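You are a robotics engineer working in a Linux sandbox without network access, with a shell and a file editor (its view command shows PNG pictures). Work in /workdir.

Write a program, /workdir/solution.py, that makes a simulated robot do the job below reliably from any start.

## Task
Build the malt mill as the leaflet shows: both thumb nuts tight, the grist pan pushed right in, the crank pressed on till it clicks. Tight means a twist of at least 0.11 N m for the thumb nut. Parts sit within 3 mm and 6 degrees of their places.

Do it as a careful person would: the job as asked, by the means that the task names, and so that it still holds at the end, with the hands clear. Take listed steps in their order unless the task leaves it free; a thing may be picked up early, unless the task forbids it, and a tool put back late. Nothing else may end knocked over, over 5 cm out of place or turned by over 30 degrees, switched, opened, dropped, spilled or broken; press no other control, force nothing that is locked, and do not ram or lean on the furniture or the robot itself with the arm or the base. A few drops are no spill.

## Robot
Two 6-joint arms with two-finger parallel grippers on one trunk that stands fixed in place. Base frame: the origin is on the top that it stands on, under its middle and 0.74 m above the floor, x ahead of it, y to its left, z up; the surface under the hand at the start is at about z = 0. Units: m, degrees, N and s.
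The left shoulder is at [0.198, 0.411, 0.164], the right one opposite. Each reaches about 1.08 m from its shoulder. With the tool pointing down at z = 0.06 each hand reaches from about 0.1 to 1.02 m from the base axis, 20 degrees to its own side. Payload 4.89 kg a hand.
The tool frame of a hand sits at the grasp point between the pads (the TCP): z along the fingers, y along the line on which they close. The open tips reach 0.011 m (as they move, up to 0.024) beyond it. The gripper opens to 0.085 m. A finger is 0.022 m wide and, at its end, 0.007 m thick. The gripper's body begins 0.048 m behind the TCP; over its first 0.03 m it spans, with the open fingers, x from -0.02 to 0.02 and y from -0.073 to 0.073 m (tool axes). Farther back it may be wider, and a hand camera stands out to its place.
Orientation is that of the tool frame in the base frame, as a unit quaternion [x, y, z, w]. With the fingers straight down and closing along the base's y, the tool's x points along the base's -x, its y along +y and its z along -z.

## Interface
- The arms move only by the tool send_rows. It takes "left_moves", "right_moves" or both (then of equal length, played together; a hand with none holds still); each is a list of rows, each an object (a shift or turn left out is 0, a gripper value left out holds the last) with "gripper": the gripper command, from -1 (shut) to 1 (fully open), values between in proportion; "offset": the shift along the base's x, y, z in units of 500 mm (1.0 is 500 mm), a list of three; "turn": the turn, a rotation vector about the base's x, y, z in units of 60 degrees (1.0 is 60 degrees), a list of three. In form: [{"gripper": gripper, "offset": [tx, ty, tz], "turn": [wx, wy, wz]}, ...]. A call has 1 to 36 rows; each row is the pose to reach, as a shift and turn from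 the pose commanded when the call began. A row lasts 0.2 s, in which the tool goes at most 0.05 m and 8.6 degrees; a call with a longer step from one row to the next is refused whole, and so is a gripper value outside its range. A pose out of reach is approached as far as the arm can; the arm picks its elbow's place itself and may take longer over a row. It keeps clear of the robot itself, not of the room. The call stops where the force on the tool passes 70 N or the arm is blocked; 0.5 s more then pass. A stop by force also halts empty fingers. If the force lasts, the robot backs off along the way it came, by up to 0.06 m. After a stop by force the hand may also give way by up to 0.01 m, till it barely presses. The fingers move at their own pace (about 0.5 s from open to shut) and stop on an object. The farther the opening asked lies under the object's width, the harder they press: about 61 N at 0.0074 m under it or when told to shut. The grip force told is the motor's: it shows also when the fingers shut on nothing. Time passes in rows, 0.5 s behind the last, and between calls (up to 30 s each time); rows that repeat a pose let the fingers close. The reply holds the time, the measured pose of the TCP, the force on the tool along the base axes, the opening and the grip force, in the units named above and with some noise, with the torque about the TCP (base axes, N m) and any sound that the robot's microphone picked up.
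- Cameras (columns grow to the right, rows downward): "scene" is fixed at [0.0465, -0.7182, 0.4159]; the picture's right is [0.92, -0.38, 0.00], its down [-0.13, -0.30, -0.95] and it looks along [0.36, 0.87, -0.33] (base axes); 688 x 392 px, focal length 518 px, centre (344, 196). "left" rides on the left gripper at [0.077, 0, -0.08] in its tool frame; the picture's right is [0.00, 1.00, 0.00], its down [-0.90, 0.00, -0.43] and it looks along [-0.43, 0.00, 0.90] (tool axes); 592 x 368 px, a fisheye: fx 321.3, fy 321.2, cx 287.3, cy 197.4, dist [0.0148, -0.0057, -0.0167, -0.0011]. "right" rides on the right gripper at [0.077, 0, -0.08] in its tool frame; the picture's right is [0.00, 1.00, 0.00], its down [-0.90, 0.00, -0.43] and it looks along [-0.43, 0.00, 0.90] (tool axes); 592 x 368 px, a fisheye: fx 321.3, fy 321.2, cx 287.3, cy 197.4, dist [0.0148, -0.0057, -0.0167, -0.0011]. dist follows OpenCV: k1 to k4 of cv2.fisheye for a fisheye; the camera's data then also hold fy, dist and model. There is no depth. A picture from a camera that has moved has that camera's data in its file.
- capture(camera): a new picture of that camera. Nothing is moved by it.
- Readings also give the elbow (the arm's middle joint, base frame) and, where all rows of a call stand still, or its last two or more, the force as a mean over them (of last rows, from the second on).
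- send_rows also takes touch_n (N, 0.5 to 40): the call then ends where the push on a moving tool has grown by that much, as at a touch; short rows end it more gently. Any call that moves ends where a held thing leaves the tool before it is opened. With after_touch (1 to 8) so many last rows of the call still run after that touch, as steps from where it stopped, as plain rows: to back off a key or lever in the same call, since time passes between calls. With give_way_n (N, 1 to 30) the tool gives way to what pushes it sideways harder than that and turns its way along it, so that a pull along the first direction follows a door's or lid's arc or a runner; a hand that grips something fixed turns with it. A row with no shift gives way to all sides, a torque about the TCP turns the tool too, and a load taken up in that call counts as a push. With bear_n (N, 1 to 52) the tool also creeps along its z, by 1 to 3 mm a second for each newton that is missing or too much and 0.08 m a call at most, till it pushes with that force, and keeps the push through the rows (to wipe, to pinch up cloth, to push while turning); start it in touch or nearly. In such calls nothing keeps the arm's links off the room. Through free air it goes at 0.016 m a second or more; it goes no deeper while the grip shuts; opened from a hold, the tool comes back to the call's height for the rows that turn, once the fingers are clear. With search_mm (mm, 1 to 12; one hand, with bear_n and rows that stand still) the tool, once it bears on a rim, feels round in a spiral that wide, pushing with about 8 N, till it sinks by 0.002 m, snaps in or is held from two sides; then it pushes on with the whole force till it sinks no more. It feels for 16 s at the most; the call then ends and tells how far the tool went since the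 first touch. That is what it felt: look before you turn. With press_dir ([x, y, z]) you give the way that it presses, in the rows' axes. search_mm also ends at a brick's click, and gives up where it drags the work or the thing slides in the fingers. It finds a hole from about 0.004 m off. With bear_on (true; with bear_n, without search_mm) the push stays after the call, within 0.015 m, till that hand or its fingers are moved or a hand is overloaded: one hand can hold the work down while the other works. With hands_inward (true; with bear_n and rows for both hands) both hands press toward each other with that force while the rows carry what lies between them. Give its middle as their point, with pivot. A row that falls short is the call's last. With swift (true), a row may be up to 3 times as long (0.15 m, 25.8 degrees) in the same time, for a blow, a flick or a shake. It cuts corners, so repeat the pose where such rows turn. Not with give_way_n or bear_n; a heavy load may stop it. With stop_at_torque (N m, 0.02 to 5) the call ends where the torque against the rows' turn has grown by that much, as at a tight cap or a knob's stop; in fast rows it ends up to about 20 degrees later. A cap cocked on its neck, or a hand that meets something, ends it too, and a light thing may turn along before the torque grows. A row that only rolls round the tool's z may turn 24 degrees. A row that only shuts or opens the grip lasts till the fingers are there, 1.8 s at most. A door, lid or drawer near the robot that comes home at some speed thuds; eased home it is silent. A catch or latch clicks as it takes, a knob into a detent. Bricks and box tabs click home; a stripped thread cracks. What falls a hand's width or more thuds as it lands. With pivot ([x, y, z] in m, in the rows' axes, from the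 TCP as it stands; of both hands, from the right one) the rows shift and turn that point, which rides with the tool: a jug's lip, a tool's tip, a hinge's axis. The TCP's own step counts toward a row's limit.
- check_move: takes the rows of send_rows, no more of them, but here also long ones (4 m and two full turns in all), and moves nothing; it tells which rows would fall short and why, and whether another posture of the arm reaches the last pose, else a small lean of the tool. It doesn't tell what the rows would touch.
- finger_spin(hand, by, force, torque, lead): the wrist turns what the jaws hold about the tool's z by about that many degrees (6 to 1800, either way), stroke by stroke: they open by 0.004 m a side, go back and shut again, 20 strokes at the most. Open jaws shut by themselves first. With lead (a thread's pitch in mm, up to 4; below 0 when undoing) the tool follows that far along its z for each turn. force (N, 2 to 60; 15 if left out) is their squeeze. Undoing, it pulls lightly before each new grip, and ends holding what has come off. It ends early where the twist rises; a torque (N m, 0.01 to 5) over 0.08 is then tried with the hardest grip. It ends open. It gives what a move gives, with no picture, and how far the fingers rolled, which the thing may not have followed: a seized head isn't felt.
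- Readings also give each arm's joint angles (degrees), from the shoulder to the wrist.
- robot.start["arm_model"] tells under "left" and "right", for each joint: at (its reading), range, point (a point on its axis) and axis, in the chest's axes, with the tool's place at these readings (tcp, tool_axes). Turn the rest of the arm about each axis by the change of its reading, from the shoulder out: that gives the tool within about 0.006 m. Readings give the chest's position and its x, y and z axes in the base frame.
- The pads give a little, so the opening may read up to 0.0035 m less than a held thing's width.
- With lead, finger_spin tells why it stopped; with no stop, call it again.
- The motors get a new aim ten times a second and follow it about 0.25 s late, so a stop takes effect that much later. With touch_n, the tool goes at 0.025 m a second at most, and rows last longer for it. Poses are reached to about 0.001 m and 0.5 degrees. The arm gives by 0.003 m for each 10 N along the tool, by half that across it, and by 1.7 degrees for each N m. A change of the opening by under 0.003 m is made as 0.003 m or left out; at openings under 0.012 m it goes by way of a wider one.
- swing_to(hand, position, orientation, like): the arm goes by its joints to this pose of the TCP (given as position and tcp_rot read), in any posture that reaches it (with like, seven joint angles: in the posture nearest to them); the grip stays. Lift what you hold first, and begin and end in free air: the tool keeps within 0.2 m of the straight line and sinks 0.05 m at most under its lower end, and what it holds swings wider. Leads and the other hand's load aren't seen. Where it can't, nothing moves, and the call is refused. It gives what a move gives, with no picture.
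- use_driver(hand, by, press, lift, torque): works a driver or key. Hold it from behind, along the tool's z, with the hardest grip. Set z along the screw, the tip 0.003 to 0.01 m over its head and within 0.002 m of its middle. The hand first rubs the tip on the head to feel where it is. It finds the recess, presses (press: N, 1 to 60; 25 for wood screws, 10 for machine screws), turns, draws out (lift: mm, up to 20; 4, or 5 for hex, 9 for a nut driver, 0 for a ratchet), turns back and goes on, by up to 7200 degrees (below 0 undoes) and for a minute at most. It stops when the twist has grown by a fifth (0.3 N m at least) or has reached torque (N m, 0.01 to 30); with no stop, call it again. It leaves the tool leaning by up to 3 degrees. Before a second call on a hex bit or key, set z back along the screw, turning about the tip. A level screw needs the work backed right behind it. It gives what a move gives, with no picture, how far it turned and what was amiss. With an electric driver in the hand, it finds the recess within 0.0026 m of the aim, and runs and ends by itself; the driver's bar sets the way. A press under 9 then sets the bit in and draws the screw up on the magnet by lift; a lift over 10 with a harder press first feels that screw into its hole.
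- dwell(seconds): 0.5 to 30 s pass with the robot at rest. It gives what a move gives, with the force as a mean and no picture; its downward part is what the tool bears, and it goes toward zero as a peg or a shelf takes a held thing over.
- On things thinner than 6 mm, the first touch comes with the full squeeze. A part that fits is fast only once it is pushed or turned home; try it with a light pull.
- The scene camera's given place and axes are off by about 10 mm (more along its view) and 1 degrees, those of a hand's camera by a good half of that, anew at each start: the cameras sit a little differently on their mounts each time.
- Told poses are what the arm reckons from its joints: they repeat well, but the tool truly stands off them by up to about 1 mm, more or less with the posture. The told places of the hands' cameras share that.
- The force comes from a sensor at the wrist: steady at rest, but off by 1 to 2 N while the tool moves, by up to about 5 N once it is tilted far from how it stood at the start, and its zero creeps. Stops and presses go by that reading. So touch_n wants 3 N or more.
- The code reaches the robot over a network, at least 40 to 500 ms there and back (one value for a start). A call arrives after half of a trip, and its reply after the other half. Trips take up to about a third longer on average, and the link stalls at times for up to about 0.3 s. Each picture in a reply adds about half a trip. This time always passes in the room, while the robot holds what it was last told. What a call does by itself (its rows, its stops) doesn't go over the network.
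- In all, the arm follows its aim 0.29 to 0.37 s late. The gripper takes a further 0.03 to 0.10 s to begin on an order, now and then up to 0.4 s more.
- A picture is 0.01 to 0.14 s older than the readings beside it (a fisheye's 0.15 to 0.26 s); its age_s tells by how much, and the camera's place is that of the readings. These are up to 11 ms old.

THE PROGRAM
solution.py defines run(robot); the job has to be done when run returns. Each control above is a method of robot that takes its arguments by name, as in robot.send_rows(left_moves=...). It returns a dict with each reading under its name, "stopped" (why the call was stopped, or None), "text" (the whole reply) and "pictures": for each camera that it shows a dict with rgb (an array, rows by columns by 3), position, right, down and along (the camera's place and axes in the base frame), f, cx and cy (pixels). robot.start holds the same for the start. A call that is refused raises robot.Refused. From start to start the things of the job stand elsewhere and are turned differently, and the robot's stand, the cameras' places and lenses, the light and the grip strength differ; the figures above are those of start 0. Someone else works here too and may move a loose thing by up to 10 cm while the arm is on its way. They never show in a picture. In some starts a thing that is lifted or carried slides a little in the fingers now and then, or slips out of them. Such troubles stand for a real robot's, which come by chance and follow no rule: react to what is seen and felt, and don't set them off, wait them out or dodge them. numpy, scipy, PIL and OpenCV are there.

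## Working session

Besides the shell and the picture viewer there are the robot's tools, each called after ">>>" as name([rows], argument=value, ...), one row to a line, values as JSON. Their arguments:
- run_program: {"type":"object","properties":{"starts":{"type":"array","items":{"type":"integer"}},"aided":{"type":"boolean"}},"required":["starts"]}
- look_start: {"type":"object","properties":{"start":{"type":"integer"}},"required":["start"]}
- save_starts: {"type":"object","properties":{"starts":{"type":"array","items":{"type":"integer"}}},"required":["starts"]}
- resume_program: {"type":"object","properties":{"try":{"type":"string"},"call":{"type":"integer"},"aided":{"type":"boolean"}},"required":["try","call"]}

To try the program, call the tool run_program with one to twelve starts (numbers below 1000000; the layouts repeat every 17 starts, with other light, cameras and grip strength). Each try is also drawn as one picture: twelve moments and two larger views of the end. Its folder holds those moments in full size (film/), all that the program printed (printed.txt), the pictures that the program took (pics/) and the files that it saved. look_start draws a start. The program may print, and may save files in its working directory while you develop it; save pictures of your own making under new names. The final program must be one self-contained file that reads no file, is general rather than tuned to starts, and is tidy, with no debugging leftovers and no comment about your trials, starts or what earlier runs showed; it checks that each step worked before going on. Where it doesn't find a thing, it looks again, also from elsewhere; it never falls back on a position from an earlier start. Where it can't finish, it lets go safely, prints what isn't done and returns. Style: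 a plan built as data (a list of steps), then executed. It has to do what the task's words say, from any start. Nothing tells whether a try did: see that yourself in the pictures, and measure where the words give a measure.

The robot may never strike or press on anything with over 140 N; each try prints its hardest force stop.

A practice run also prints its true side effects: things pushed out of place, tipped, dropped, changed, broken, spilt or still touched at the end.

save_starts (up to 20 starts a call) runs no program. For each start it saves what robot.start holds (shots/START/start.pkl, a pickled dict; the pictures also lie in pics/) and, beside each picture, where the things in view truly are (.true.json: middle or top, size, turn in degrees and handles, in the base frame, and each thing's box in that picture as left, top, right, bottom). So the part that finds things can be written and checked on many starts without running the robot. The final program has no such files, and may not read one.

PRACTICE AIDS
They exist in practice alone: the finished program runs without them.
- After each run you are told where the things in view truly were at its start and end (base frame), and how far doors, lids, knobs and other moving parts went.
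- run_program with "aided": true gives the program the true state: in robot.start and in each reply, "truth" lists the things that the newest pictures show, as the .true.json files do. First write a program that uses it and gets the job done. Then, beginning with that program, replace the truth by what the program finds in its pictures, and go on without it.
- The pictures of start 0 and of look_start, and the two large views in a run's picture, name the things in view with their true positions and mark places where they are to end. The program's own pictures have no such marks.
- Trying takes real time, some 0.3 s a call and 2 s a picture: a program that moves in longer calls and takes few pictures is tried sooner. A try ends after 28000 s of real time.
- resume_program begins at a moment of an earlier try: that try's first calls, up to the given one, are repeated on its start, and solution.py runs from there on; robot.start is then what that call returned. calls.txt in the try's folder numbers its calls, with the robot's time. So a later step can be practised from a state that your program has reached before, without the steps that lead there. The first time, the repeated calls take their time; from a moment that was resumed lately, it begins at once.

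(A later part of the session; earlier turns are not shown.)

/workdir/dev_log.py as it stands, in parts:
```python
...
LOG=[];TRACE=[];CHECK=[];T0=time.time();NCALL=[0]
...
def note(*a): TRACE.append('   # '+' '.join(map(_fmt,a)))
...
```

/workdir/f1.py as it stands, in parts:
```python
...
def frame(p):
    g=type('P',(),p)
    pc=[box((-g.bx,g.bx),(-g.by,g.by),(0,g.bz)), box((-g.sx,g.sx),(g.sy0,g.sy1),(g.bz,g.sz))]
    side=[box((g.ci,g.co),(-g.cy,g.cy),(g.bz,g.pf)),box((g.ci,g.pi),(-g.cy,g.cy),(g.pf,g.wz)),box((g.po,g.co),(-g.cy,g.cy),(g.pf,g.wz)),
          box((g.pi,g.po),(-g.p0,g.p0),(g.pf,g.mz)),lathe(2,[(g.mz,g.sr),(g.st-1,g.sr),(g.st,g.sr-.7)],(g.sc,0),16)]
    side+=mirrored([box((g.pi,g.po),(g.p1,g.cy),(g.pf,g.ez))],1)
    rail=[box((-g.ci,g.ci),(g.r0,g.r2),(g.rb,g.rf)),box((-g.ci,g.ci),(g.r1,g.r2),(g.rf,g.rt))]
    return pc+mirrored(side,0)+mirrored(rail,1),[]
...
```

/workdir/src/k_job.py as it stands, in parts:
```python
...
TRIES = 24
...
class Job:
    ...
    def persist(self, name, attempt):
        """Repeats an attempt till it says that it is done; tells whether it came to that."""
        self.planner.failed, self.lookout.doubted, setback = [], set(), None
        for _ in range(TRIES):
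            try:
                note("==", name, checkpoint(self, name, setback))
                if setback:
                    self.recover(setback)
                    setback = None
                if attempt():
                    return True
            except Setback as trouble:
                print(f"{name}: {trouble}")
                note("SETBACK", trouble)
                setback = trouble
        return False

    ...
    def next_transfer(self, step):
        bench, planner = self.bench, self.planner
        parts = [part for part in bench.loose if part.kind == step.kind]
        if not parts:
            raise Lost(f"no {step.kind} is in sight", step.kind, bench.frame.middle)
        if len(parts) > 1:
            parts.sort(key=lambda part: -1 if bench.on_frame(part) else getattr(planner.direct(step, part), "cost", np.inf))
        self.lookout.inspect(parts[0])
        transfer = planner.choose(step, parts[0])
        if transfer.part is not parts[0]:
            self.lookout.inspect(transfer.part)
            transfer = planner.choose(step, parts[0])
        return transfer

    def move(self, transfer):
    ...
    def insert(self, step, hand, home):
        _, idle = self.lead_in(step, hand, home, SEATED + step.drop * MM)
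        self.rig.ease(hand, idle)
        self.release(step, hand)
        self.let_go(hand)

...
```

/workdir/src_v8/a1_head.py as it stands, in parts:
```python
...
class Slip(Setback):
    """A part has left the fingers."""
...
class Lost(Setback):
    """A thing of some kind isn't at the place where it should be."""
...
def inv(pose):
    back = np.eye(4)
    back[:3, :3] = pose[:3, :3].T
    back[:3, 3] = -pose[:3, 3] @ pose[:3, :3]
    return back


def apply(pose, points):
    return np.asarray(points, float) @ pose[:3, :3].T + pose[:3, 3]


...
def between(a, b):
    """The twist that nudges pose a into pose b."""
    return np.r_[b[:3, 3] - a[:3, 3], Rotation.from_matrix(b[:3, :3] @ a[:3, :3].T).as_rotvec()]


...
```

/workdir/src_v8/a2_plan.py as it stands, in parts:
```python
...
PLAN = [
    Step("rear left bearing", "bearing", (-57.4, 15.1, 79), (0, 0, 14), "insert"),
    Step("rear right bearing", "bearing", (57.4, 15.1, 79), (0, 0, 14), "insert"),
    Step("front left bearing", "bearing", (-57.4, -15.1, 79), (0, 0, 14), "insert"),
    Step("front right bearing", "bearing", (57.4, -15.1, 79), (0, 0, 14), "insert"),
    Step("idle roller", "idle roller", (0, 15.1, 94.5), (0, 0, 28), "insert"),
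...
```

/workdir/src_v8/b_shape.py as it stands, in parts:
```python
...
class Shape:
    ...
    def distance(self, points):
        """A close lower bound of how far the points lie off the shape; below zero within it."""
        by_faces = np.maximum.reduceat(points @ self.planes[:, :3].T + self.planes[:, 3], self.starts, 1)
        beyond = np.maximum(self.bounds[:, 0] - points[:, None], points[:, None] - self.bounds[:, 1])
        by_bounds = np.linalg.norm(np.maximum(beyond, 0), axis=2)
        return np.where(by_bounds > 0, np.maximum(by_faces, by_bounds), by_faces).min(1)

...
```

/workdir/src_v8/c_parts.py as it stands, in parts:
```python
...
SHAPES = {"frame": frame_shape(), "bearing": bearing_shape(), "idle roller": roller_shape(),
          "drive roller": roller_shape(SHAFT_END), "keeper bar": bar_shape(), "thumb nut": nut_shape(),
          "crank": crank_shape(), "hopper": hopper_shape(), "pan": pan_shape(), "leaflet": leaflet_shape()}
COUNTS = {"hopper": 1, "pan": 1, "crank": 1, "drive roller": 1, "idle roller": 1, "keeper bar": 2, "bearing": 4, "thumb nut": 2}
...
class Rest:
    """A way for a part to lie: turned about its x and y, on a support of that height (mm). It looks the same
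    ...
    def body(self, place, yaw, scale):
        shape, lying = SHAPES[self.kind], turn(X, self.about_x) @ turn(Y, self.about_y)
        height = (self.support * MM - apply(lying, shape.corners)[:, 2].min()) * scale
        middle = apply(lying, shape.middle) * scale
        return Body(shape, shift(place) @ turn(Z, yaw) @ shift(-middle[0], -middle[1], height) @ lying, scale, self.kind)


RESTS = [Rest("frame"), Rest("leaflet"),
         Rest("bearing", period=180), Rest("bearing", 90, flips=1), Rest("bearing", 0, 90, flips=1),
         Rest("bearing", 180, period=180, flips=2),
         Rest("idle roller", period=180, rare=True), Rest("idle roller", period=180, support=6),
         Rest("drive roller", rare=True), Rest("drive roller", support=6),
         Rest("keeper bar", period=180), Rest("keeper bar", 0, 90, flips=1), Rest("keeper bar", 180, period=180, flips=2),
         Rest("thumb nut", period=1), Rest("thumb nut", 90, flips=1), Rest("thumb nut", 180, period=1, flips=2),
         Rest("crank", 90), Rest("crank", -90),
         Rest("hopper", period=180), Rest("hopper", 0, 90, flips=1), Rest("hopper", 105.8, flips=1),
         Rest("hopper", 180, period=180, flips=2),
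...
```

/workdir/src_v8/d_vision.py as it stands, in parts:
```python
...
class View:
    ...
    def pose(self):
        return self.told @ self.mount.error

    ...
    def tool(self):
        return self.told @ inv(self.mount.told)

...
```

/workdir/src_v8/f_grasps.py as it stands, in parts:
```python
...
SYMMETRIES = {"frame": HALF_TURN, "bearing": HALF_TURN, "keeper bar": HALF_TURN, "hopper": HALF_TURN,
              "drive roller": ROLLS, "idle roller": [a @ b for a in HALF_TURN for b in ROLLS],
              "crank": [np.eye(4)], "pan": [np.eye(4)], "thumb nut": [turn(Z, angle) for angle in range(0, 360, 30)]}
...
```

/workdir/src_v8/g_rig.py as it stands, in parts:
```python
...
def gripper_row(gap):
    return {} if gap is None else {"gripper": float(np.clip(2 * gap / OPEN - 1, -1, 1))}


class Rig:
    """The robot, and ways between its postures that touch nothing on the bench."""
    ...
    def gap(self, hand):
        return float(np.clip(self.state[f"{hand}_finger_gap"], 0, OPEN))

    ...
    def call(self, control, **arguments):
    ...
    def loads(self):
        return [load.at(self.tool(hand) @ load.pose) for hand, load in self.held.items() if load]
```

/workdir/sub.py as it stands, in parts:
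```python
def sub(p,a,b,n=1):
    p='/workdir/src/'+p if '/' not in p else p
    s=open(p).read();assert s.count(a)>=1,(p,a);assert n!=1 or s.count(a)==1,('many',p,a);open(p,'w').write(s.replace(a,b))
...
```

View /workdir/v/a.png

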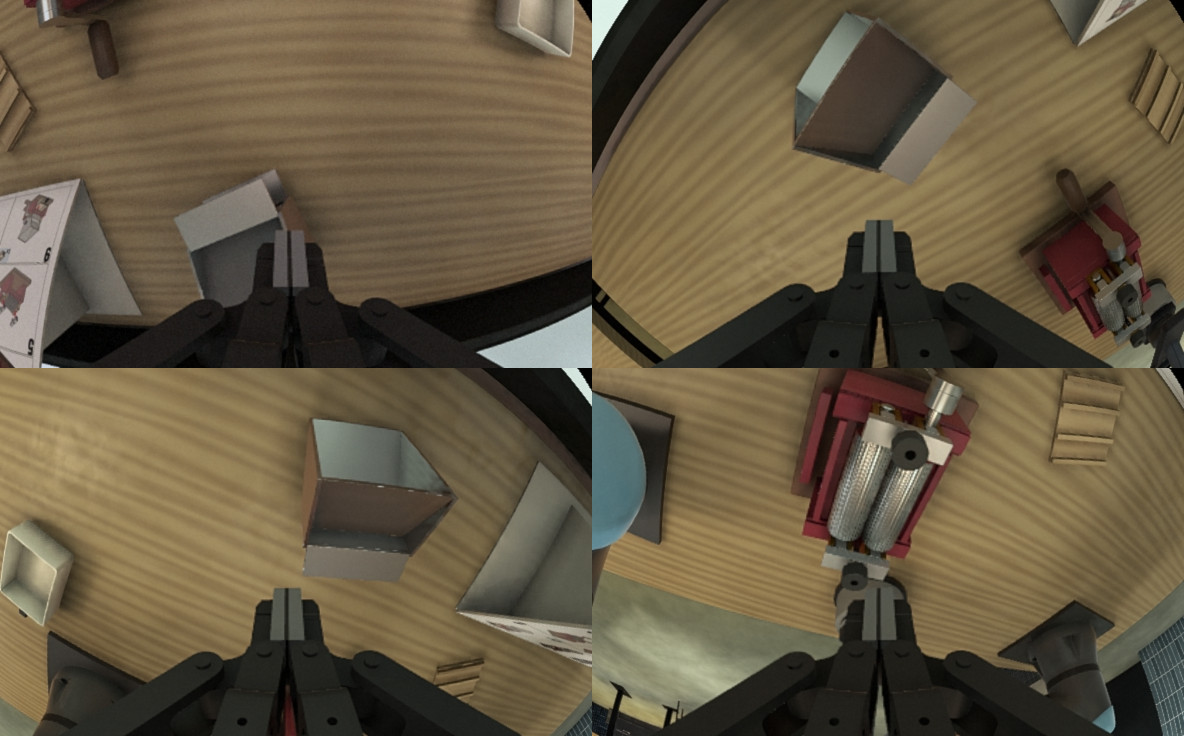

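```bash
cd /workdir && sed -n 1,39p src/c_parts.py | cut -c1-170; grep -n "class Shape" -A42 src/b_shape.py | cut -c1-150
```

```text
# ---------------------------------------------------------------- the mill's parts

def frame_shape():
    cheek = [box((46.8, 68), (-48.4, 48.4), (17.5, 79)), box((46.8, 49.4), (-48.4, 48.4), (79, 86.1)),
             box((65.5, 68), (-48.4, 48.4), (79, 86.1)), box((49.4, 65.5), (-5.1, 5.1), (79, 89.2)),
             *mirrored([box((49.4, 65.5), (25.1, 48.4), (79, 89.2))], 1),
             lathe(2, [(89.2, 2.8), (126.7, 2.8), (128.4, 2)], (57.4, 0), 16)]
    rail = [box((-46.8, 46.8), (30.2, 42.7), (71.1, 82.3)), box((-46.8, 46.8), (37.1, 42.7), (82.3, 88.8))]
    base = [box((-77.5, 77.5), (-72.6, 72.6), (2.4, 17.5)), box((-46.4, 46.4), (54.8, 64), (17.5, 36.4))]
    return Shape(base + mirrored(cheek, 0) + mirrored(rail, 1), step=3.5)


def bearing_shape():
    prong = prism(0, [(5.35, 11.5), (9.7, 11.5), (9.7, 33), (7.6, 33), (5.35, 28.4)], (-7.7, 7.7))
    return Shape([box((-7.7, 7.7), (-9.7, 9.7), (0, 11.5))] + mirrored([prong], 1), step=1.5)


def roller_shape(*more):
    return Shape([lathe(0, [(-43.7, 14.6), (43.7, 14.6)]), lathe(0, [(-48.2, 6.8), (48.2, 6.8)], sides=16),
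                  lathe(0, [(-66.8, 4), (66.8, 4)], sides=16), *more], step=2.5)


def bar_shape():
    return Shape([box((-7.8, 7.8), (-27, 27), (10.8, 20.1))] + mirrored([box((-7.8, 7.8), (10.5, 19.7), (0, 10.8))], 1),
                 [(circle(2, 20.1, 3.65, sides=12), Z), (circle(2, 10.8, 3.65, sides=12), -Z)], step=2.0)


def nut_shape():
    return Shape([lathe(2, [(4.4, 10.4), (16.4, 10.4)]), lathe(2, [(0, 6.6), (4.4, 6.6)], sides=16)],
                 [(circle(2, 16.4, 3, sides=12), Z), (circle(2, 0, 3, sides=12), -Z)], step=1.5)


def crank_shape():
    return Shape([lathe(0, [(0, 10.7), (20.2, 10.7)]), box((14.6, 19.7), (-6.3, 6.3), (-73.6, 0)),
                  lathe(0, [(19.7, 7.2), (23.8, 10.3), (68.1, 10.3), (72.6, 7.6)], (0, -66.1))], step=2.5)


30:class Shape:
31-    """A union of convex pieces with points along the edges that a camera can see on it.
32-
33-    Marks are closed outlines drawn on a face, each with that face's normal."""
34-
35-    def __init__(self, pieces, marks=(), step=2.0):
36-        self.corners = np.vstack(list(pieces) + [outline for outline, _ in marks]) * MM
37-        planes, edges, first = [], [], 0
38-        for piece in pieces:
39-            hull = ConvexHull(piece * MM)
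40-            normals = hull.equations[:, :3]
41-            planes.append(hull.equations[np.unique(hull.equations.round(6), axis=0, return_index=True)[1]])
42-            for face, others in enumerate(hull.neighbors):
43-                for k, other in enumerate(others):
44-                    bend = normals[face] @ normals[other]
45-                    if other > face and bend < 0.9999:
46-                        a, b = np.delete(hull.simplices[face], k) + first
47-                        edges.append((a, b, normals[face], normals[other], bend > 0.85, False))
48-            first += len(piece)
49-        for outline, normal in marks:
50-            edges += [(first + k, first + (k + 1) % len(outline), normal, normal, False, True)
51-                      for k in range(len(outline))]
52-            first += len(outline)
53-        self.planes = np.vstack(planes)
54-        self.starts = np.cumsum([0] + [len(p) for p in planes[:-1]])
55-        self.bounds = np.array([(piece.min(0), piece.max(0)) for piece in pieces]) * MM
56-        self.middle = (self.corners.min(0) + self.corners.max(0)) / 2
57-        self.radius = np.linalg.norm(self.corners - self.middle, axis=1).max()
58-
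59-        a, b, normal_a, normal_b, smooth, drawn = (np.array(column) for column in zip(*edges))
60-        length = np.linalg.norm(self.corners[b] - self.corners[a], axis=1) / MM
61-        count = np.maximum(1, (length / step).round().astype(int))
62-        edge = np.repeat(np.arange(len(a)), count)
63-        share = np.concatenate([(np.arange(n) + 0.5) / n for n in count])[:, None]
64-        points = self.corners[a[edge]] * (1 - share) + self.corners[b[edge]] * share
65-        along = unit(self.corners[b] - self.corners[a])[edge]
66-        owner = np.searchsorted(np.cumsum([len(piece) for piece in pieces]), a[edge], "right")
67-        self.cores = [(piece.mean(0) + piece[::len(piece) // 8 + 1]) / 2 * MM for piece in pieces]
68-        self.outlines = [np.r_[piece * MM, points[owner == k]] for k, piece in enumerate(pieces)]
69-        angle = (np.arange(24) + 0.5) * np.pi / 12
70-        ring = (normal_a[edge][:, None] * np.cos(angle)[:, None]
71-                + np.cross(along, normal_a[edge])[:, None] * np.sin(angle)[:, None])
72-        filled = (self.distance((points[:, None] + 0.1 * MM * ring).reshape(-1, 3)) < 0).reshape(-1, 24).sum(1)
```

```bash
cd /workdir && cat > rests.py <<'E'
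import sys;sys.path.insert(0,'/workdir')
from off import *
from scipy.spatial import cKDTree
rng=np.random.default_rng(0)
N=40000;i=np.arange(N)+.5;z=1-2*i/N;ph=i*np.pi*(3-5**.5);U=np.c_[np.sqrt(1-z*z)*np.cos(ph),np.sqrt(1-z*z)*np.sin(ph),z]
nb=cKDTree(U).query(U,60)[1]
for kind in COUNTS:
    sh=SHAPES[kind];P=rng.uniform(sh.corners.min(0),sh.corners.max(0),(200000,3));P=P[sh.distance(P)<0]
    for wood in ((1,.3,.1) if kind=='crank' else (1,)):
        w=np.where((P[:,0]>.0197)&(P[:,2]<-.04),wood,1);com=np.average(P,0,w)
        h=-((sh.corners-com)@U.T).min(0)  # height of com with U up
        nxt=nb[np.arange(N),h[nb].argmin(1)]
        for _ in range(9): nxt=nxt[nxt]
        ends,cnt=np.unique(nxt,return_counts=True);out=[]
        ups=[r.body((0,0,0),0,1).pose[2,:3]@s[:3,:3] for r in RESTS if r.kind==kind for s in SYMMETRIES[kind]]
        miss=0
        for e,c in sorted(zip(ends,cnt),key=lambda t:-t[1]):
            d=np.degrees(np.arccos(np.clip(np.array(ups)@U[e],-1,1))).min()
            if c>.012*N and len(out)<10 and 'roller' not in kind: out.append(f"{U[e].round(2).tolist()} h{h[e]*1e3:.0f} p{c/N:.2f} off{d:.0f}")
        print(kind,wood,(com*1e3).round(),'|'.join(out))
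E
python3 rests.py
```

```text
hopper 1 [-0. -0. 60.] [-0.01, 0.0, -1.0] h42 p0.21 off0|[-1.0, 0.0, 0.01] h45 p0.20 off1|[1.0, -0.0, -0.01] h45 p0.19 off0|[-0.01, -0.96, 0.27] h51 p0.15 off31|[-0.0, 0.96, 0.27] h51 p0.15 off31|[0.0, 0.01, 1.0] h61 p0.10 off0
pan 1 [-0. -6. 16.] [0.0, 0.01, 1.0] h16 p0.40 off0|[-0.01, 0.0, -1.0] h26 p0.30 off0|[1.0, -0.0, -0.01] h44 p0.10 off0|[-1.0, 0.0, 0.01] h44 p0.10 off1|[0.0, -1.0, -0.01] h59 p0.06 off0|[0.59, 0.81, -0.0] h62 p0.02 off54|[-0.57, 0.82, 0.01] h62 p0.02 off55
crank 1 [ 33.  -0. -46.] [-0.01, -1.0, 0.01] h11 p0.43 off1|[-0.0, 1.0, 0.01] h11 p0.40 off1|[0.97, -0.01, 0.22] h24 p0.07 off89|[-0.74, 0.38, -0.55] h23 p0.05 off68|[-0.8, 0.03, -0.6] h24 p0.02 off88|[-0.79, -0.1, -0.6] h24 p0.01 off84
crank 0.3 [ 23.  -0. -31.] [0.03, -1.0, 0.02] h11 p0.41 off2|[-0.0, 1.0, 0.01] h11 p0.38 off1|[0.97, -0.01, 0.22] h18 p0.13 off89|[-0.74, 0.38, -0.55] h22 p0.05 off68|[-0.8, 0.03, -0.6] h23 p0.02 off88
crank 0.1 [ 17.  -0. -22.] [0.01, 1.0, 0.02] h11 p0.40 off1|[0.01, -1.0, 0.0] h11 p0.38 off1|[0.97, -0.01, 0.22] h14 p0.18 off89|[-0.8, -0.01, -0.61] h22 p0.03 off90
drive roller 1 [ 2. -0. -0.] 
idle roller 1 [-0. -0.  0.] 
keeper bar 1 [-0.  0. 13.] [-1.0, 0.0, 0.01] h8 p0.27 off1|[1.0, -0.0, -0.01] h8 p0.25 off0|[-0.01, 0.0, -1.0] h8 p0.24 off0|[0.0, 0.01, 1.0] h13 p0.20 off0|[-0.0, -1.0, 0.04] h27 p0.01 off88|[-0.0, 1.0, 0.01] h27 p0.01 off90
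bearing 1 [-0.  0. 13.] [-1.0, 0.0, 0.01] h8 p0.24 off1|[1.0, -0.0, -0.01] h8 p0.24 off0|[0.01, 1.0, -0.0] h10 p0.18 off0|[-0.02, -1.0, 0.0] h10 p0.17 off1|[0.0, 0.01, 1.0] h13 p0.10 off0|[-0.01, 0.0, -1.0] h20 p0.05 off0
thumb nut 1 [-0.  0.  9.] [-0.01, 0.0, -1.0] h7 p0.22 off0|[0.0, 0.01, 1.0] h9 p0.09 off0|[0.69, -0.72, 0.0] h10 p0.02 off14|[-0.88, -0.48, 0.0] h10 p0.02 off1|[-0.96, 0.28, 0.0] h10 p0.02 off14|[-0.02, -1.0, 0.0] h10 p0.02 off1|[-0.49, 0.87, -0.0] h10 p0.02 off1|[0.96, -0.27, -0.0] h10 p0.02 off15|[0.97, 0.24, -0.0] h10 p0.02 off14|[-0.51, -0.86, -0.0] h10 p0.02 off1
```

```bash
cd /workdir && for f in runs/0{14,15,16,17,18,19,20,22,28,33,35}_*/trace.txt; do [ -f $f ] && awk -v f=${f:5:12} '/# transfer/{t=$3" "$4} /touch_n.: 13/{l=$2} /^SLIP/{getline; print f,t,"lift@"l,$2,$3,$4,$5,$6,$7,$8,$9}' $f; done | tr -d "'" | cut -c1-130; grep -c SLID runs/03[35]_*/trace.txt | tr '\n' ' '; cat src/a1_head.py | sed -n '/^class Setback/,$p'
```

```text
014_start3/t keeper bar lift@ t1057.3 {right_moves: 31} [270.5, 286.7, 114.5] F[-0.8, -0.4,
014_start3/t keeper bar lift@ t1105.8 {right_moves: 27} [178.0, 196.0, 159.1] F[0.0, 0.0,
014_start3/t crank right lift@ t1688.0 {right_moves: 11} [254.9, -209.4, 120.7] F[-2.0, -1.6,
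014_start3/t hopper right lift@ t1866.1 {right_moves: 36} [192.4, 89.1, 248.3] F[-0.2, -0.6,
020_start5/t bearing right lift@ t348.7 {right_moves: 5, touch_n: 25} [202.3, 245.6, 55.9]
022_start14/ thumb nut lift@ t1327.0 {left_moves: 13} [437.7, 194.3, 178.5] F[-0.6, -0.5,
022_start14/ thumb nut lift@ t1431.1 {right_moves: 24} [269.6, -128.7, 160.1] F[-0.8, -0.1,
022_start2/t thumb nut lift@ t1096.2 {right_moves: 22} [399.0, 364.9, 149.7] F[0.3, -0.6,
022_start4/t keeper bar lift@ t649.0 {right_moves: 20} [240.7, 16.0, 155.0] F[-0.2, 0.3,
022_start5/t bearing right lift@ t389.3 {right_moves: 32} [148.2, 81.4, 354.3] F[-0.6, -0.5,
022_start5/t bearing right lift@ t480.3 {right_moves: 4} [296.0, 294.1, 143.2] F[-0.7, 1.6,
033_start2/t bearing right lift@t278.2 t279.7 {right_moves: 24} [279.1, -55.8, 131.3] F[0.2, -0.7,
033_start2/t bearing right lift@t386.6 t442.9 {right_moves: 5, touch_n: 13} [244.7, 213.7, 67.1]
033_start8/t pan left lift@t1290.8 t1352.0 {left_moves: 5, touch_n: 13} [300.6, 205.1, 71.0]
035_start5/t hopper left lift@t1259.9 t1262.4 {left_moves: 29} [466.1, 283.2, 217.2] F[1.2, -0.2,
runs/033_start10/trace.txt:1 runs/033_start14/trace.txt:0 runs/033_start2/trace.txt:1 runs/033_start6/trace.txt:0 runs/033_start8/trace.txt:1 runs/033_start9/trace.txt:0 runs/035_start11/trace.txt:0 runs/035_start12/trace.txt:1 runs/035_start13/trace.txt:1 runs/035_start15/trace.txt:1 runs/035_start16/trace.txt:0 runs/035_start5/trace.txt:1 class Setback(Exception):
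    """Something didn't go as planned; the step looks again and tries anew."""


class NoWay(Setback):
    """No free way was found for an arm; it hasn't moved."""


class Stuck(Setback):
    """An arm didn't get through and has gone a few steps back."""


class Slip(Setback):
    """A part has left the fingers."""


class Doubt(Setback):
    """A part doesn't seem to lie as it did."""

    def __init__(self, part):
        super().__init__(f"the {part.kind} seems to have been moved")
        self.part = part


class Lost(Setback):
    """A thing of some kind isn't at the place where it should be."""

    def __init__(self, message, kind, place):
        super().__init__(message)
        self.kind, self.place = kind, place


# ---------------------------------------------------------------- poses

def unit(v):
    v = np.asarray(v, float)
    return v / (np.linalg.norm(v, axis=-1, keepdims=True) + 1e-12)


def shift(*xyz):
    pose = np.eye(4)
    pose[:3, 3] = xyz[0] if len(xyz) == 1 else xyz
    return pose


def turn(axis, degrees):
    pose = np.eye(4)
    pose[:3, :3] = Rotation.from_rotvec(np.radians(degrees) * np.asarray(axis, float)).as_matrix()
    return pose


def inv(pose):
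    back = np.eye(4)
    back[:3, :3] = pose[:3, :3].T
    back[:3, 3] = -pose[:3, 3] @ pose[:3, :3]
    return back


def apply(pose, points):
    return np.asarray(points, float) @ pose[:3, :3].T + pose[:3, 3]


def nudge(pose, twist):
    """The pose shifted by twist[:3] and turned about its own origin by twist[3:6] (radians)."""
    moved = pose.copy()
    moved[:3, :3] = Rotation.from_rotvec(twist[3:6]).as_matrix() @ pose[:3, :3]
    moved[:3, 3] += twist[:3]
    return moved


def between(a, b):
    """The twist that nudges pose a into pose b."""
    return np.r_[b[:3, 3] - a[:3, 3], Rotation.from_matrix(b[:3, :3] @ a[:3, :3].T).as_rotvec()]


def apart(a, b):
    twist = between(a, b)
    return np.linalg.norm(twist[:3]), np.degrees(np.linalg.norm(twist[3:]))


def straight(a, b, step=0.008, degrees=4.0):
    """Poses on the straight way from a to b, without a."""
    distance, angle = apart(a, b)
    count = int(max(distance / step, angle / degrees)) + 1
    twist = between(a, b)
    return np.array([nudge(a, twist * (k + 1) / count) for k in range(count)])


def by_way_of(stops, step=0.008, degrees=4.0):
    """Poses on the straight ways from stop to stop, without the first stop."""
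    return np.vstack([straight(a, b, step, degrees) for a, b in zip(stops, stops[1:])])


def tilt(poses):
    """How far tool poses lean from pointing straight down."""
    return np.degrees(np.arccos(np.clip(-poses[..., 2, 2], -1, 1)))


def heading(v):
    return np.degrees(np.arctan2(v[1], v[0]))


def wrap(degrees):
    return (degrees + 180) % 360 - 180


DOWN = turn(Y, 180)
COMPASS = np.array([turn(Z, angle)[:3, 0] for angle in range(0, 360, 30)])
```

```bash
cd /workdir && cat src/h_finding.py
```

```text
# ---------------------------------------------------------------- finding things on the table

CELL = 0.003
LEVELS = np.array([4, 10, 19, 29, 42, 62, 85]) * MM
GRID = np.dstack(np.meshgrid(np.arange(-0.15, 0.9, CELL), np.arange(-0.84, 0.84, CELL), indexing="ij"))


def least_support(kind):
    """The rollers are so shiny that few of their edges show."""
    return 0.15 if "roller" in kind else 0.25


def evidence(body, views, others):
    return support(body, views, others) * (0.5 + fill(body, views)) / 1.5


def gone(body, views, others):
    """Whether views that should show a body well don't bear it out."""
    found, total = tally(body, views, others)
    least = 0.6 * least_support(body.kind)
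    if total < 45 or found > 2 * least * total:
        return False
    body = fit(body, views, flat_play(body, 3, 3), others)
    return support(body, views, others) < least or fill(body, views) < 0.15


def within(area, point):
    return area[tuple(np.clip(((point[:2] - GRID[0, 0]) / CELL).round().astype(int), 0, np.array(area.shape) - 1))]


def footprint(body):
    """The body's outline on the table, in millimetres."""
    return cv2.convexHull((body.world(body.shape.corners)[:, :2] / MM).astype(np.float32))


def overlap(a, b):
    """Whether two bodies claim the same part of the table."""
    small, large = sorted((footprint(a), footprint(b)), key=cv2.contourArea)
    spots = (small.mean(0) + small[:, 0]) / 2
    return np.mean([cv2.pointPolygonTest(large, spot.tolist(), False) > 0 for spot in spots]) > 0.6


def cells_under(body, margin):
    """Which cells of the grid lie under a body or within the margin of it."""
    cells = np.zeros(GRID.shape[:2], np.uint8)
    outline = ((footprint(body) * MM - GRID[0, 0]) / CELL)[..., ::-1].round().astype(np.int32)
    cv2.fillConvexPoly(cells, outline, 1)
    return cv2.polylines(cells, [outline], True, 1, round(2 * margin / CELL)) > 0


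@cache
def stencil(rest):
    """Spots (x, y, level) that a part covers as seen from anywhere above, and spots around it that it doesn't."""
    body, random = rest.body((0, 0, 0), 0, 1.0), np.random.default_rng(0)
    corners = body.world(body.shape.corners)
    margin = 0.011 + 0.1 * body.radius
    spots = random.uniform(corners.min(0)[:2] - margin, corners.max(0)[:2] + margin, (2500, 2))
    level = random.choice(np.flatnonzero(LEVELS < corners[:, 2].max()), len(spots))
    points = np.c_[spots, LEVELS[level]]
    sights = [Z] + [apply(turn(Z, bearing), [0.6, 0, 1]) for bearing in range(0, 360, 60)]
    covered = sum(body.hides(points - sight * points[:, 2:], 2 * sight, 0) for sight in sights)
    spots = np.c_[spots, level]
    return spots[covered == len(sights)][:60], spots[covered <= 1][:60]


class Chart:
    """For spots at some levels above the table: how much they stand out from it, over all views that show them."""

    def __init__(self, views, table, known=()):
        self.views, self.table, self.known = views, table, list(known)
        odd, seen = np.zeros((2, len(LEVELS), *GRID.shape[:2]), np.float32)
        for view in views:
            unhidden = view.unhidden(known)
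            maps = np.dstack([view.oddness * unhidden, unhidden])
            for level, height in enumerate(LEVELS):
                points = np.dstack([GRID[::2, ::2], np.full(GRID[::2, ::2].shape[:2], table + height)])
                nearness = (0.3 / np.linalg.norm(points - view.eye, axis=2)) ** 2
                fields = cv2.pyrUp(np.dstack([view.project(points), nearness]).astype(np.float32))
                fields = fields[:GRID.shape[0], :GRID.shape[1]]
                found = cv2.remap(maps, fields[..., 0], fields[..., 1], cv2.INTER_LINEAR)
                odd[level] += found[..., 0] * np.minimum(fields[..., 2], 1)
                seen[level] += found[..., 1] * np.minimum(fields[..., 2], 1)
        self.odd = (odd + 0.01) / (seen + 0.03)
        self.seen = seen[0] > 0.15

    def bare_table(self):
        """The largest patch of cells that show nothing but the table."""
        bare = cv2.morphologyEx(((self.odd[0] < 0.3) & self.seen).astype(np.uint8), cv2.MORPH_OPEN, np.ones((5, 5)))
        _, labels, sizes, _ = cv2.connectedComponentsWithStats(bare)
        return labels == 1 + sizes[1:, cv2.CC_STAT_AREA].argmax()

    def matches(self, rest, scale, area):
        """The best places for a part lying in that way: for each, the bodies that fit there about equally well."""
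        inside, outside = stencil(rest)
        radius = SHAPES[rest.kind].radius
        anchor = inside[np.linalg.norm(inside[:, :2] - inside[:, :2].mean(0), axis=1).argmin()]
        spots = np.r_[inside, outside]
        weights = np.r_[np.full(len(inside), 1 / len(inside)), np.full(len(outside), -1 / len(outside))]
        stride = 1 + (radius > 0.07) + (radius > 0.2)
        cells = np.argwhere(((self.odd[int(anchor[2])] > 0.5) & area)[::stride, ::stride]) * stride
        if not len(cells):
            return
        step = np.clip(np.degrees(0.008 / radius), 4, 22.5)
        yaws = np.linspace(0, rest.period, int(np.ceil(rest.period / step)), endpoint=False)
        border = int(2 * radius / CELL) + 10
        odd = np.pad(self.odd, ((0, 0), (border, border), (border, border)), constant_values=0.5)
        base = np.ravel_multi_index((0, *(cells + border).T), odd.shape)
        scores = np.zeros((len(yaws), len(cells)))
        for k, yaw in enumerate(yaws):
            offsets = ((spots[:, :2] - anchor[:2]) @ turn(Z, yaw)[:2, :2].T * scale / CELL).round()
            offsets = (spots[:, 2] * odd[0].size + offsets @ [odd.shape[2], 1]).astype(int)
            scores[k] = odd.ravel()[base[:, None] + offsets] @ weights
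        for _ in range(4 if radius > 0.04 else 10):
            best = scores.max()
            if best < 0.28:
                return
            near = np.flatnonzero(np.linalg.norm(cells - cells[scores.max(0).argmax()], axis=1) * CELL < min(0.8 * radius, 0.04))
            by_yaw, where = scores[:, near].max(1), near[scores[:, near].argmax(1)]
            peak = (by_yaw >= np.maximum(np.roll(by_yaw, 1), np.roll(by_yaw, -1))) | (radius < 0.025)
            places = [np.r_[GRID[tuple(cells[cell])] - turn(Z, yaw)[:2, :2] @ anchor[:2] * scale, self.table]
                      for cell, yaw in zip(where, yaws)]
            yield [rest.body(places[k], yaws[k], scale) for k in np.flatnonzero(peak & (by_yaw > best - 0.17))], step
            scores[:, near] = 0

    def rims(self, rest, scale, area):
        """Like matches, for a round part on the foot plates, by its edges alone."""
        found = []
        for place in GRID[::8, ::8][(area & self.seen & (off_plate(GRID) < 0.02))[::8, ::8]]:
            body = rest.body(np.r_[place, self.table], 0, scale)
            views = self.best_views(body, 3)
            body = search(body, views, flat_play(body, 13, 0), self.known, 800)
            found.append((support(body, views, self.known), body))
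        return [([body], 0) for share, body in sorted(found, key=lambda option: -option[0])[:4] if share > 0.25]

    def best_views(self, body, count):
        def worth(view):
            points = body.world(body.shape.points[::len(body.shape.points) // 40 + 1])
            shown = view.shows(points)
            for other in self.known:
                shown &= ~other.hides(points, view.eye, 0)
            return shown.mean() ** 2 / max(np.linalg.norm(body.middle - view.eye), 0.2)

        worths = np.array([worth(view) for view in self.views])
        return [self.views[k] for k in np.argsort(-worths)[:count] if worths[k] > 0.3 * worths.max() > 0]

    def candidates(self, rest, scale, area, rough=False, thorough=True):
        """Bodies lying in that way, each with its evidence."""
        rims = self.rims(rest, scale, area) if thorough and rest.period == 1 and not rest.flips else []
        for bodies, step in [*self.matches(rest, scale, area), *rims]:
            views = self.best_views(bodies[0], 1 if rough else 3)
            slack = 2 + 8 * rough + 0.12 * bodies[0].radius / MM

            def freedom(body):
                return play(shift(body.middle), (slack, slack, 0), (0, 0, (9 + 0.3 * step) * (rest.period > 1)), 0.06 * rough)

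            if len(bodies) > 3:
                bodies = [search(body, views[:1], freedom(body), self.known, 400) for body in bodies]
                bodies = sorted(bodies, key=lambda body: -support(body, views, self.known))[:3]
            for body in bodies:
                body = search(body, views, freedom(body), self.known, int(300 * slack))
                body = fit(body, views, 0.3 * freedom(body), self.known)
                share = evidence(body, views, self.known)
                note("candidate", rest.kind, rest.about_x, rest.about_y, (body.middle * 1e3).round(), share, fill(body, views))
                if rough or fill(body, views) > 0.3 and within(area, body.middle):
                    yield share, body

    def find(self, wanted, scale, area, rough=False):
        """Up to so many bodies of each kind: first all that are beyond doubt, then the likeliest for the rest."""
        found = []
        for flips, sure in ((0, True), (2, True), (2, False)):
            for kind, count in wanted.items():
                missing = count - sum(body.kind == kind for body in found)
                rests = [rest for rest in RESTS if rest.kind == kind and rest.flips <= flips and missing]
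                options = [(share * 0.85 ** (rest.flips + 3 * rest.rare), share, body)
                           for rest in rests for share, body in self.candidates(rest, scale, area, rough, not sure)]
                for _, share, body in sorted(options, key=lambda option: -option[0]):
                    enough = least_support(kind) * (1.45 if sure else 0.88)
                    if missing and share > enough and not any(overlap(body, other) for other in self.known):
                        found.append(body)
                        self.known.append(body)
                        missing, area = missing - 1, area & ~cells_under(body, 0.0045)
        return found
```

```bash
cd /workdir && cat > e_.py <<'E'
from sub import sub, cut
sub('c_parts.py','Rest("hopper", 105.8, flips=1)','Rest("hopper", 74.2, flips=1)')
sub('c_parts.py','Rest("crank", 90), Rest("crank", -90),','Rest("crank", 90), Rest("crank", -90), Rest("crank", 0, -77, flips=1), Rest("crank", 0, 127, flips=1),')
sub('a1_head.py','''    """Something didn't go as planned; the step looks again and tries anew."""
''','''    """Something didn't go as planned; the step looks again and tries anew. A grave one uses up more tries."""
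    gravity = 0
''')
sub('a1_head.py','''        self.kind, self.place = kind, place
''','''        self.kind, self.place = kind, place


class Missing(Lost):
    """A search all over the table hasn't brought a thing to light."""
    gravity = 7
''')
sub('k_job.py','raise Lost(f"no {step.kind} is in sight"','raise Missing(f"no {step.kind} is in sight"')
sub('k_job.py','''        self.planner.failed, self.lookout.doubted, setback = [], set(), None
        for _ in range(TRIES):
''','''        self.planner.failed, self.lookout.doubted, setback, tries = [], set(), None, 0
        while (tries := tries + 1) <= TRIES:
''')
sub('k_job.py','''                setback = trouble
''','''                setback, tries = trouble, tries + trouble.gravity
''')
E
python3 e_.py; cat > dev_stress.py <<'E'
# drops parts on purpose on their way to the seat, and lets the job recover them (nothing is mounted)
ARMED=[0];_travel,_follow=Rig.travel,Rig.follow
def _trav(self,hand,goal,gap=None,**o):
    if ARMED[0]==1 and self.held[hand]: ARMED[0]=2
    try: _travel(self,hand,goal,gap,**o)
    finally: ARMED[0]=min(ARMED[0],1)
def _foll(self,hand,poses,gap=None,**o):
    if ARMED[0]!=2: return _follow(self,hand,poses,gap,**o)
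    ARMED[0]=0;poses=list(poses);k=int(RNG.uniform(*WHERE)*len(poses));a=max(0,k-8)
    if a: _follow(self,hand,poses[:a])
    tw=[between(self.tool(hand),p) for p in (poses+poses[-1:]*3)[a:k+3]]
    self.call('send_rows',**{hand+'_moves':[dict(offset=(t[:3]/.5).tolist(),turn=(np.degrees(t[3:])/60).tolist(),**(gripper_row(self.gap(hand)+.025) if a+i>=k else {})) for i,t in enumerate(tw)]})
    note('DROPPED',self.held[hand].kind,f'{k}/{len(poses)}','in frame',(apply(inv(self.bench.frame.pose),self.loads()[0].middle)*1e3).round(),'pic',len(LOG))
    raise Slip('dropped on purpose')
Rig.travel,Rig.follow=_trav,_foll
WHERE=(.05,1.);LIMIT=2700
def _run(robot):
    global RNG
    RNG=np.random.default_rng(int(time.time()*1000)%10**9);job=Job(robot)
    if not(job.persist('finding the parts',job.survey) and job.persist('making room round the frame',job.place_frame)): return
    for n,kind in enumerate(STRESS):
        if time.time()-T0>LIMIT: break
        step=[s for s in PLAN if s.kind==kind][0];ARMED[0]=1;before=None;t=time.time()
        def attempt():
            nonlocal before
            if time.time()-T0>LIMIT+400: raise Missing('time',kind,np.zeros(3))
            twins=[] if before is None else [p for p in job.bench.loose if p.kind==kind and any(np.linalg.norm(p.middle-m)<.004 for m in before)]
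            for p in twins: job.bench.loose.remove(p);job.bench.fixtures.append(p)
            try: tr=job.next_transfer(step)
            finally:
                for p in twins: job.bench.fixtures.remove(p);job.bench.loose.append(p)
            if tr.step and not ARMED[0]: return True
            if tr.step: before=[p.middle for p in job.bench.loose if p.kind==kind and p is not tr.part]
            keep=ARMED[0];ARMED[0]=keep*bool(tr.step)
            try: job.move(tr)
            finally:
                if not tr.step: ARMED[0]=keep
        import io,contextlib
        with contextlib.redirect_stdout(io.StringIO()) as f: ok=job.persist(f'{kind}{n}',attempt)
        print(kind,'OK' if ok else 'FAIL',len(f.getvalue().splitlines()),f'{time.time()-t:.0f}s',end='; ')
E
./dev.sh "$(cat dev_stress.py)
STRESS=['hopper','pan','crank','thumb nut','idle roller','drive roller','keeper bar','bearing'];TRIES=12"
```

```text
(no output)
```

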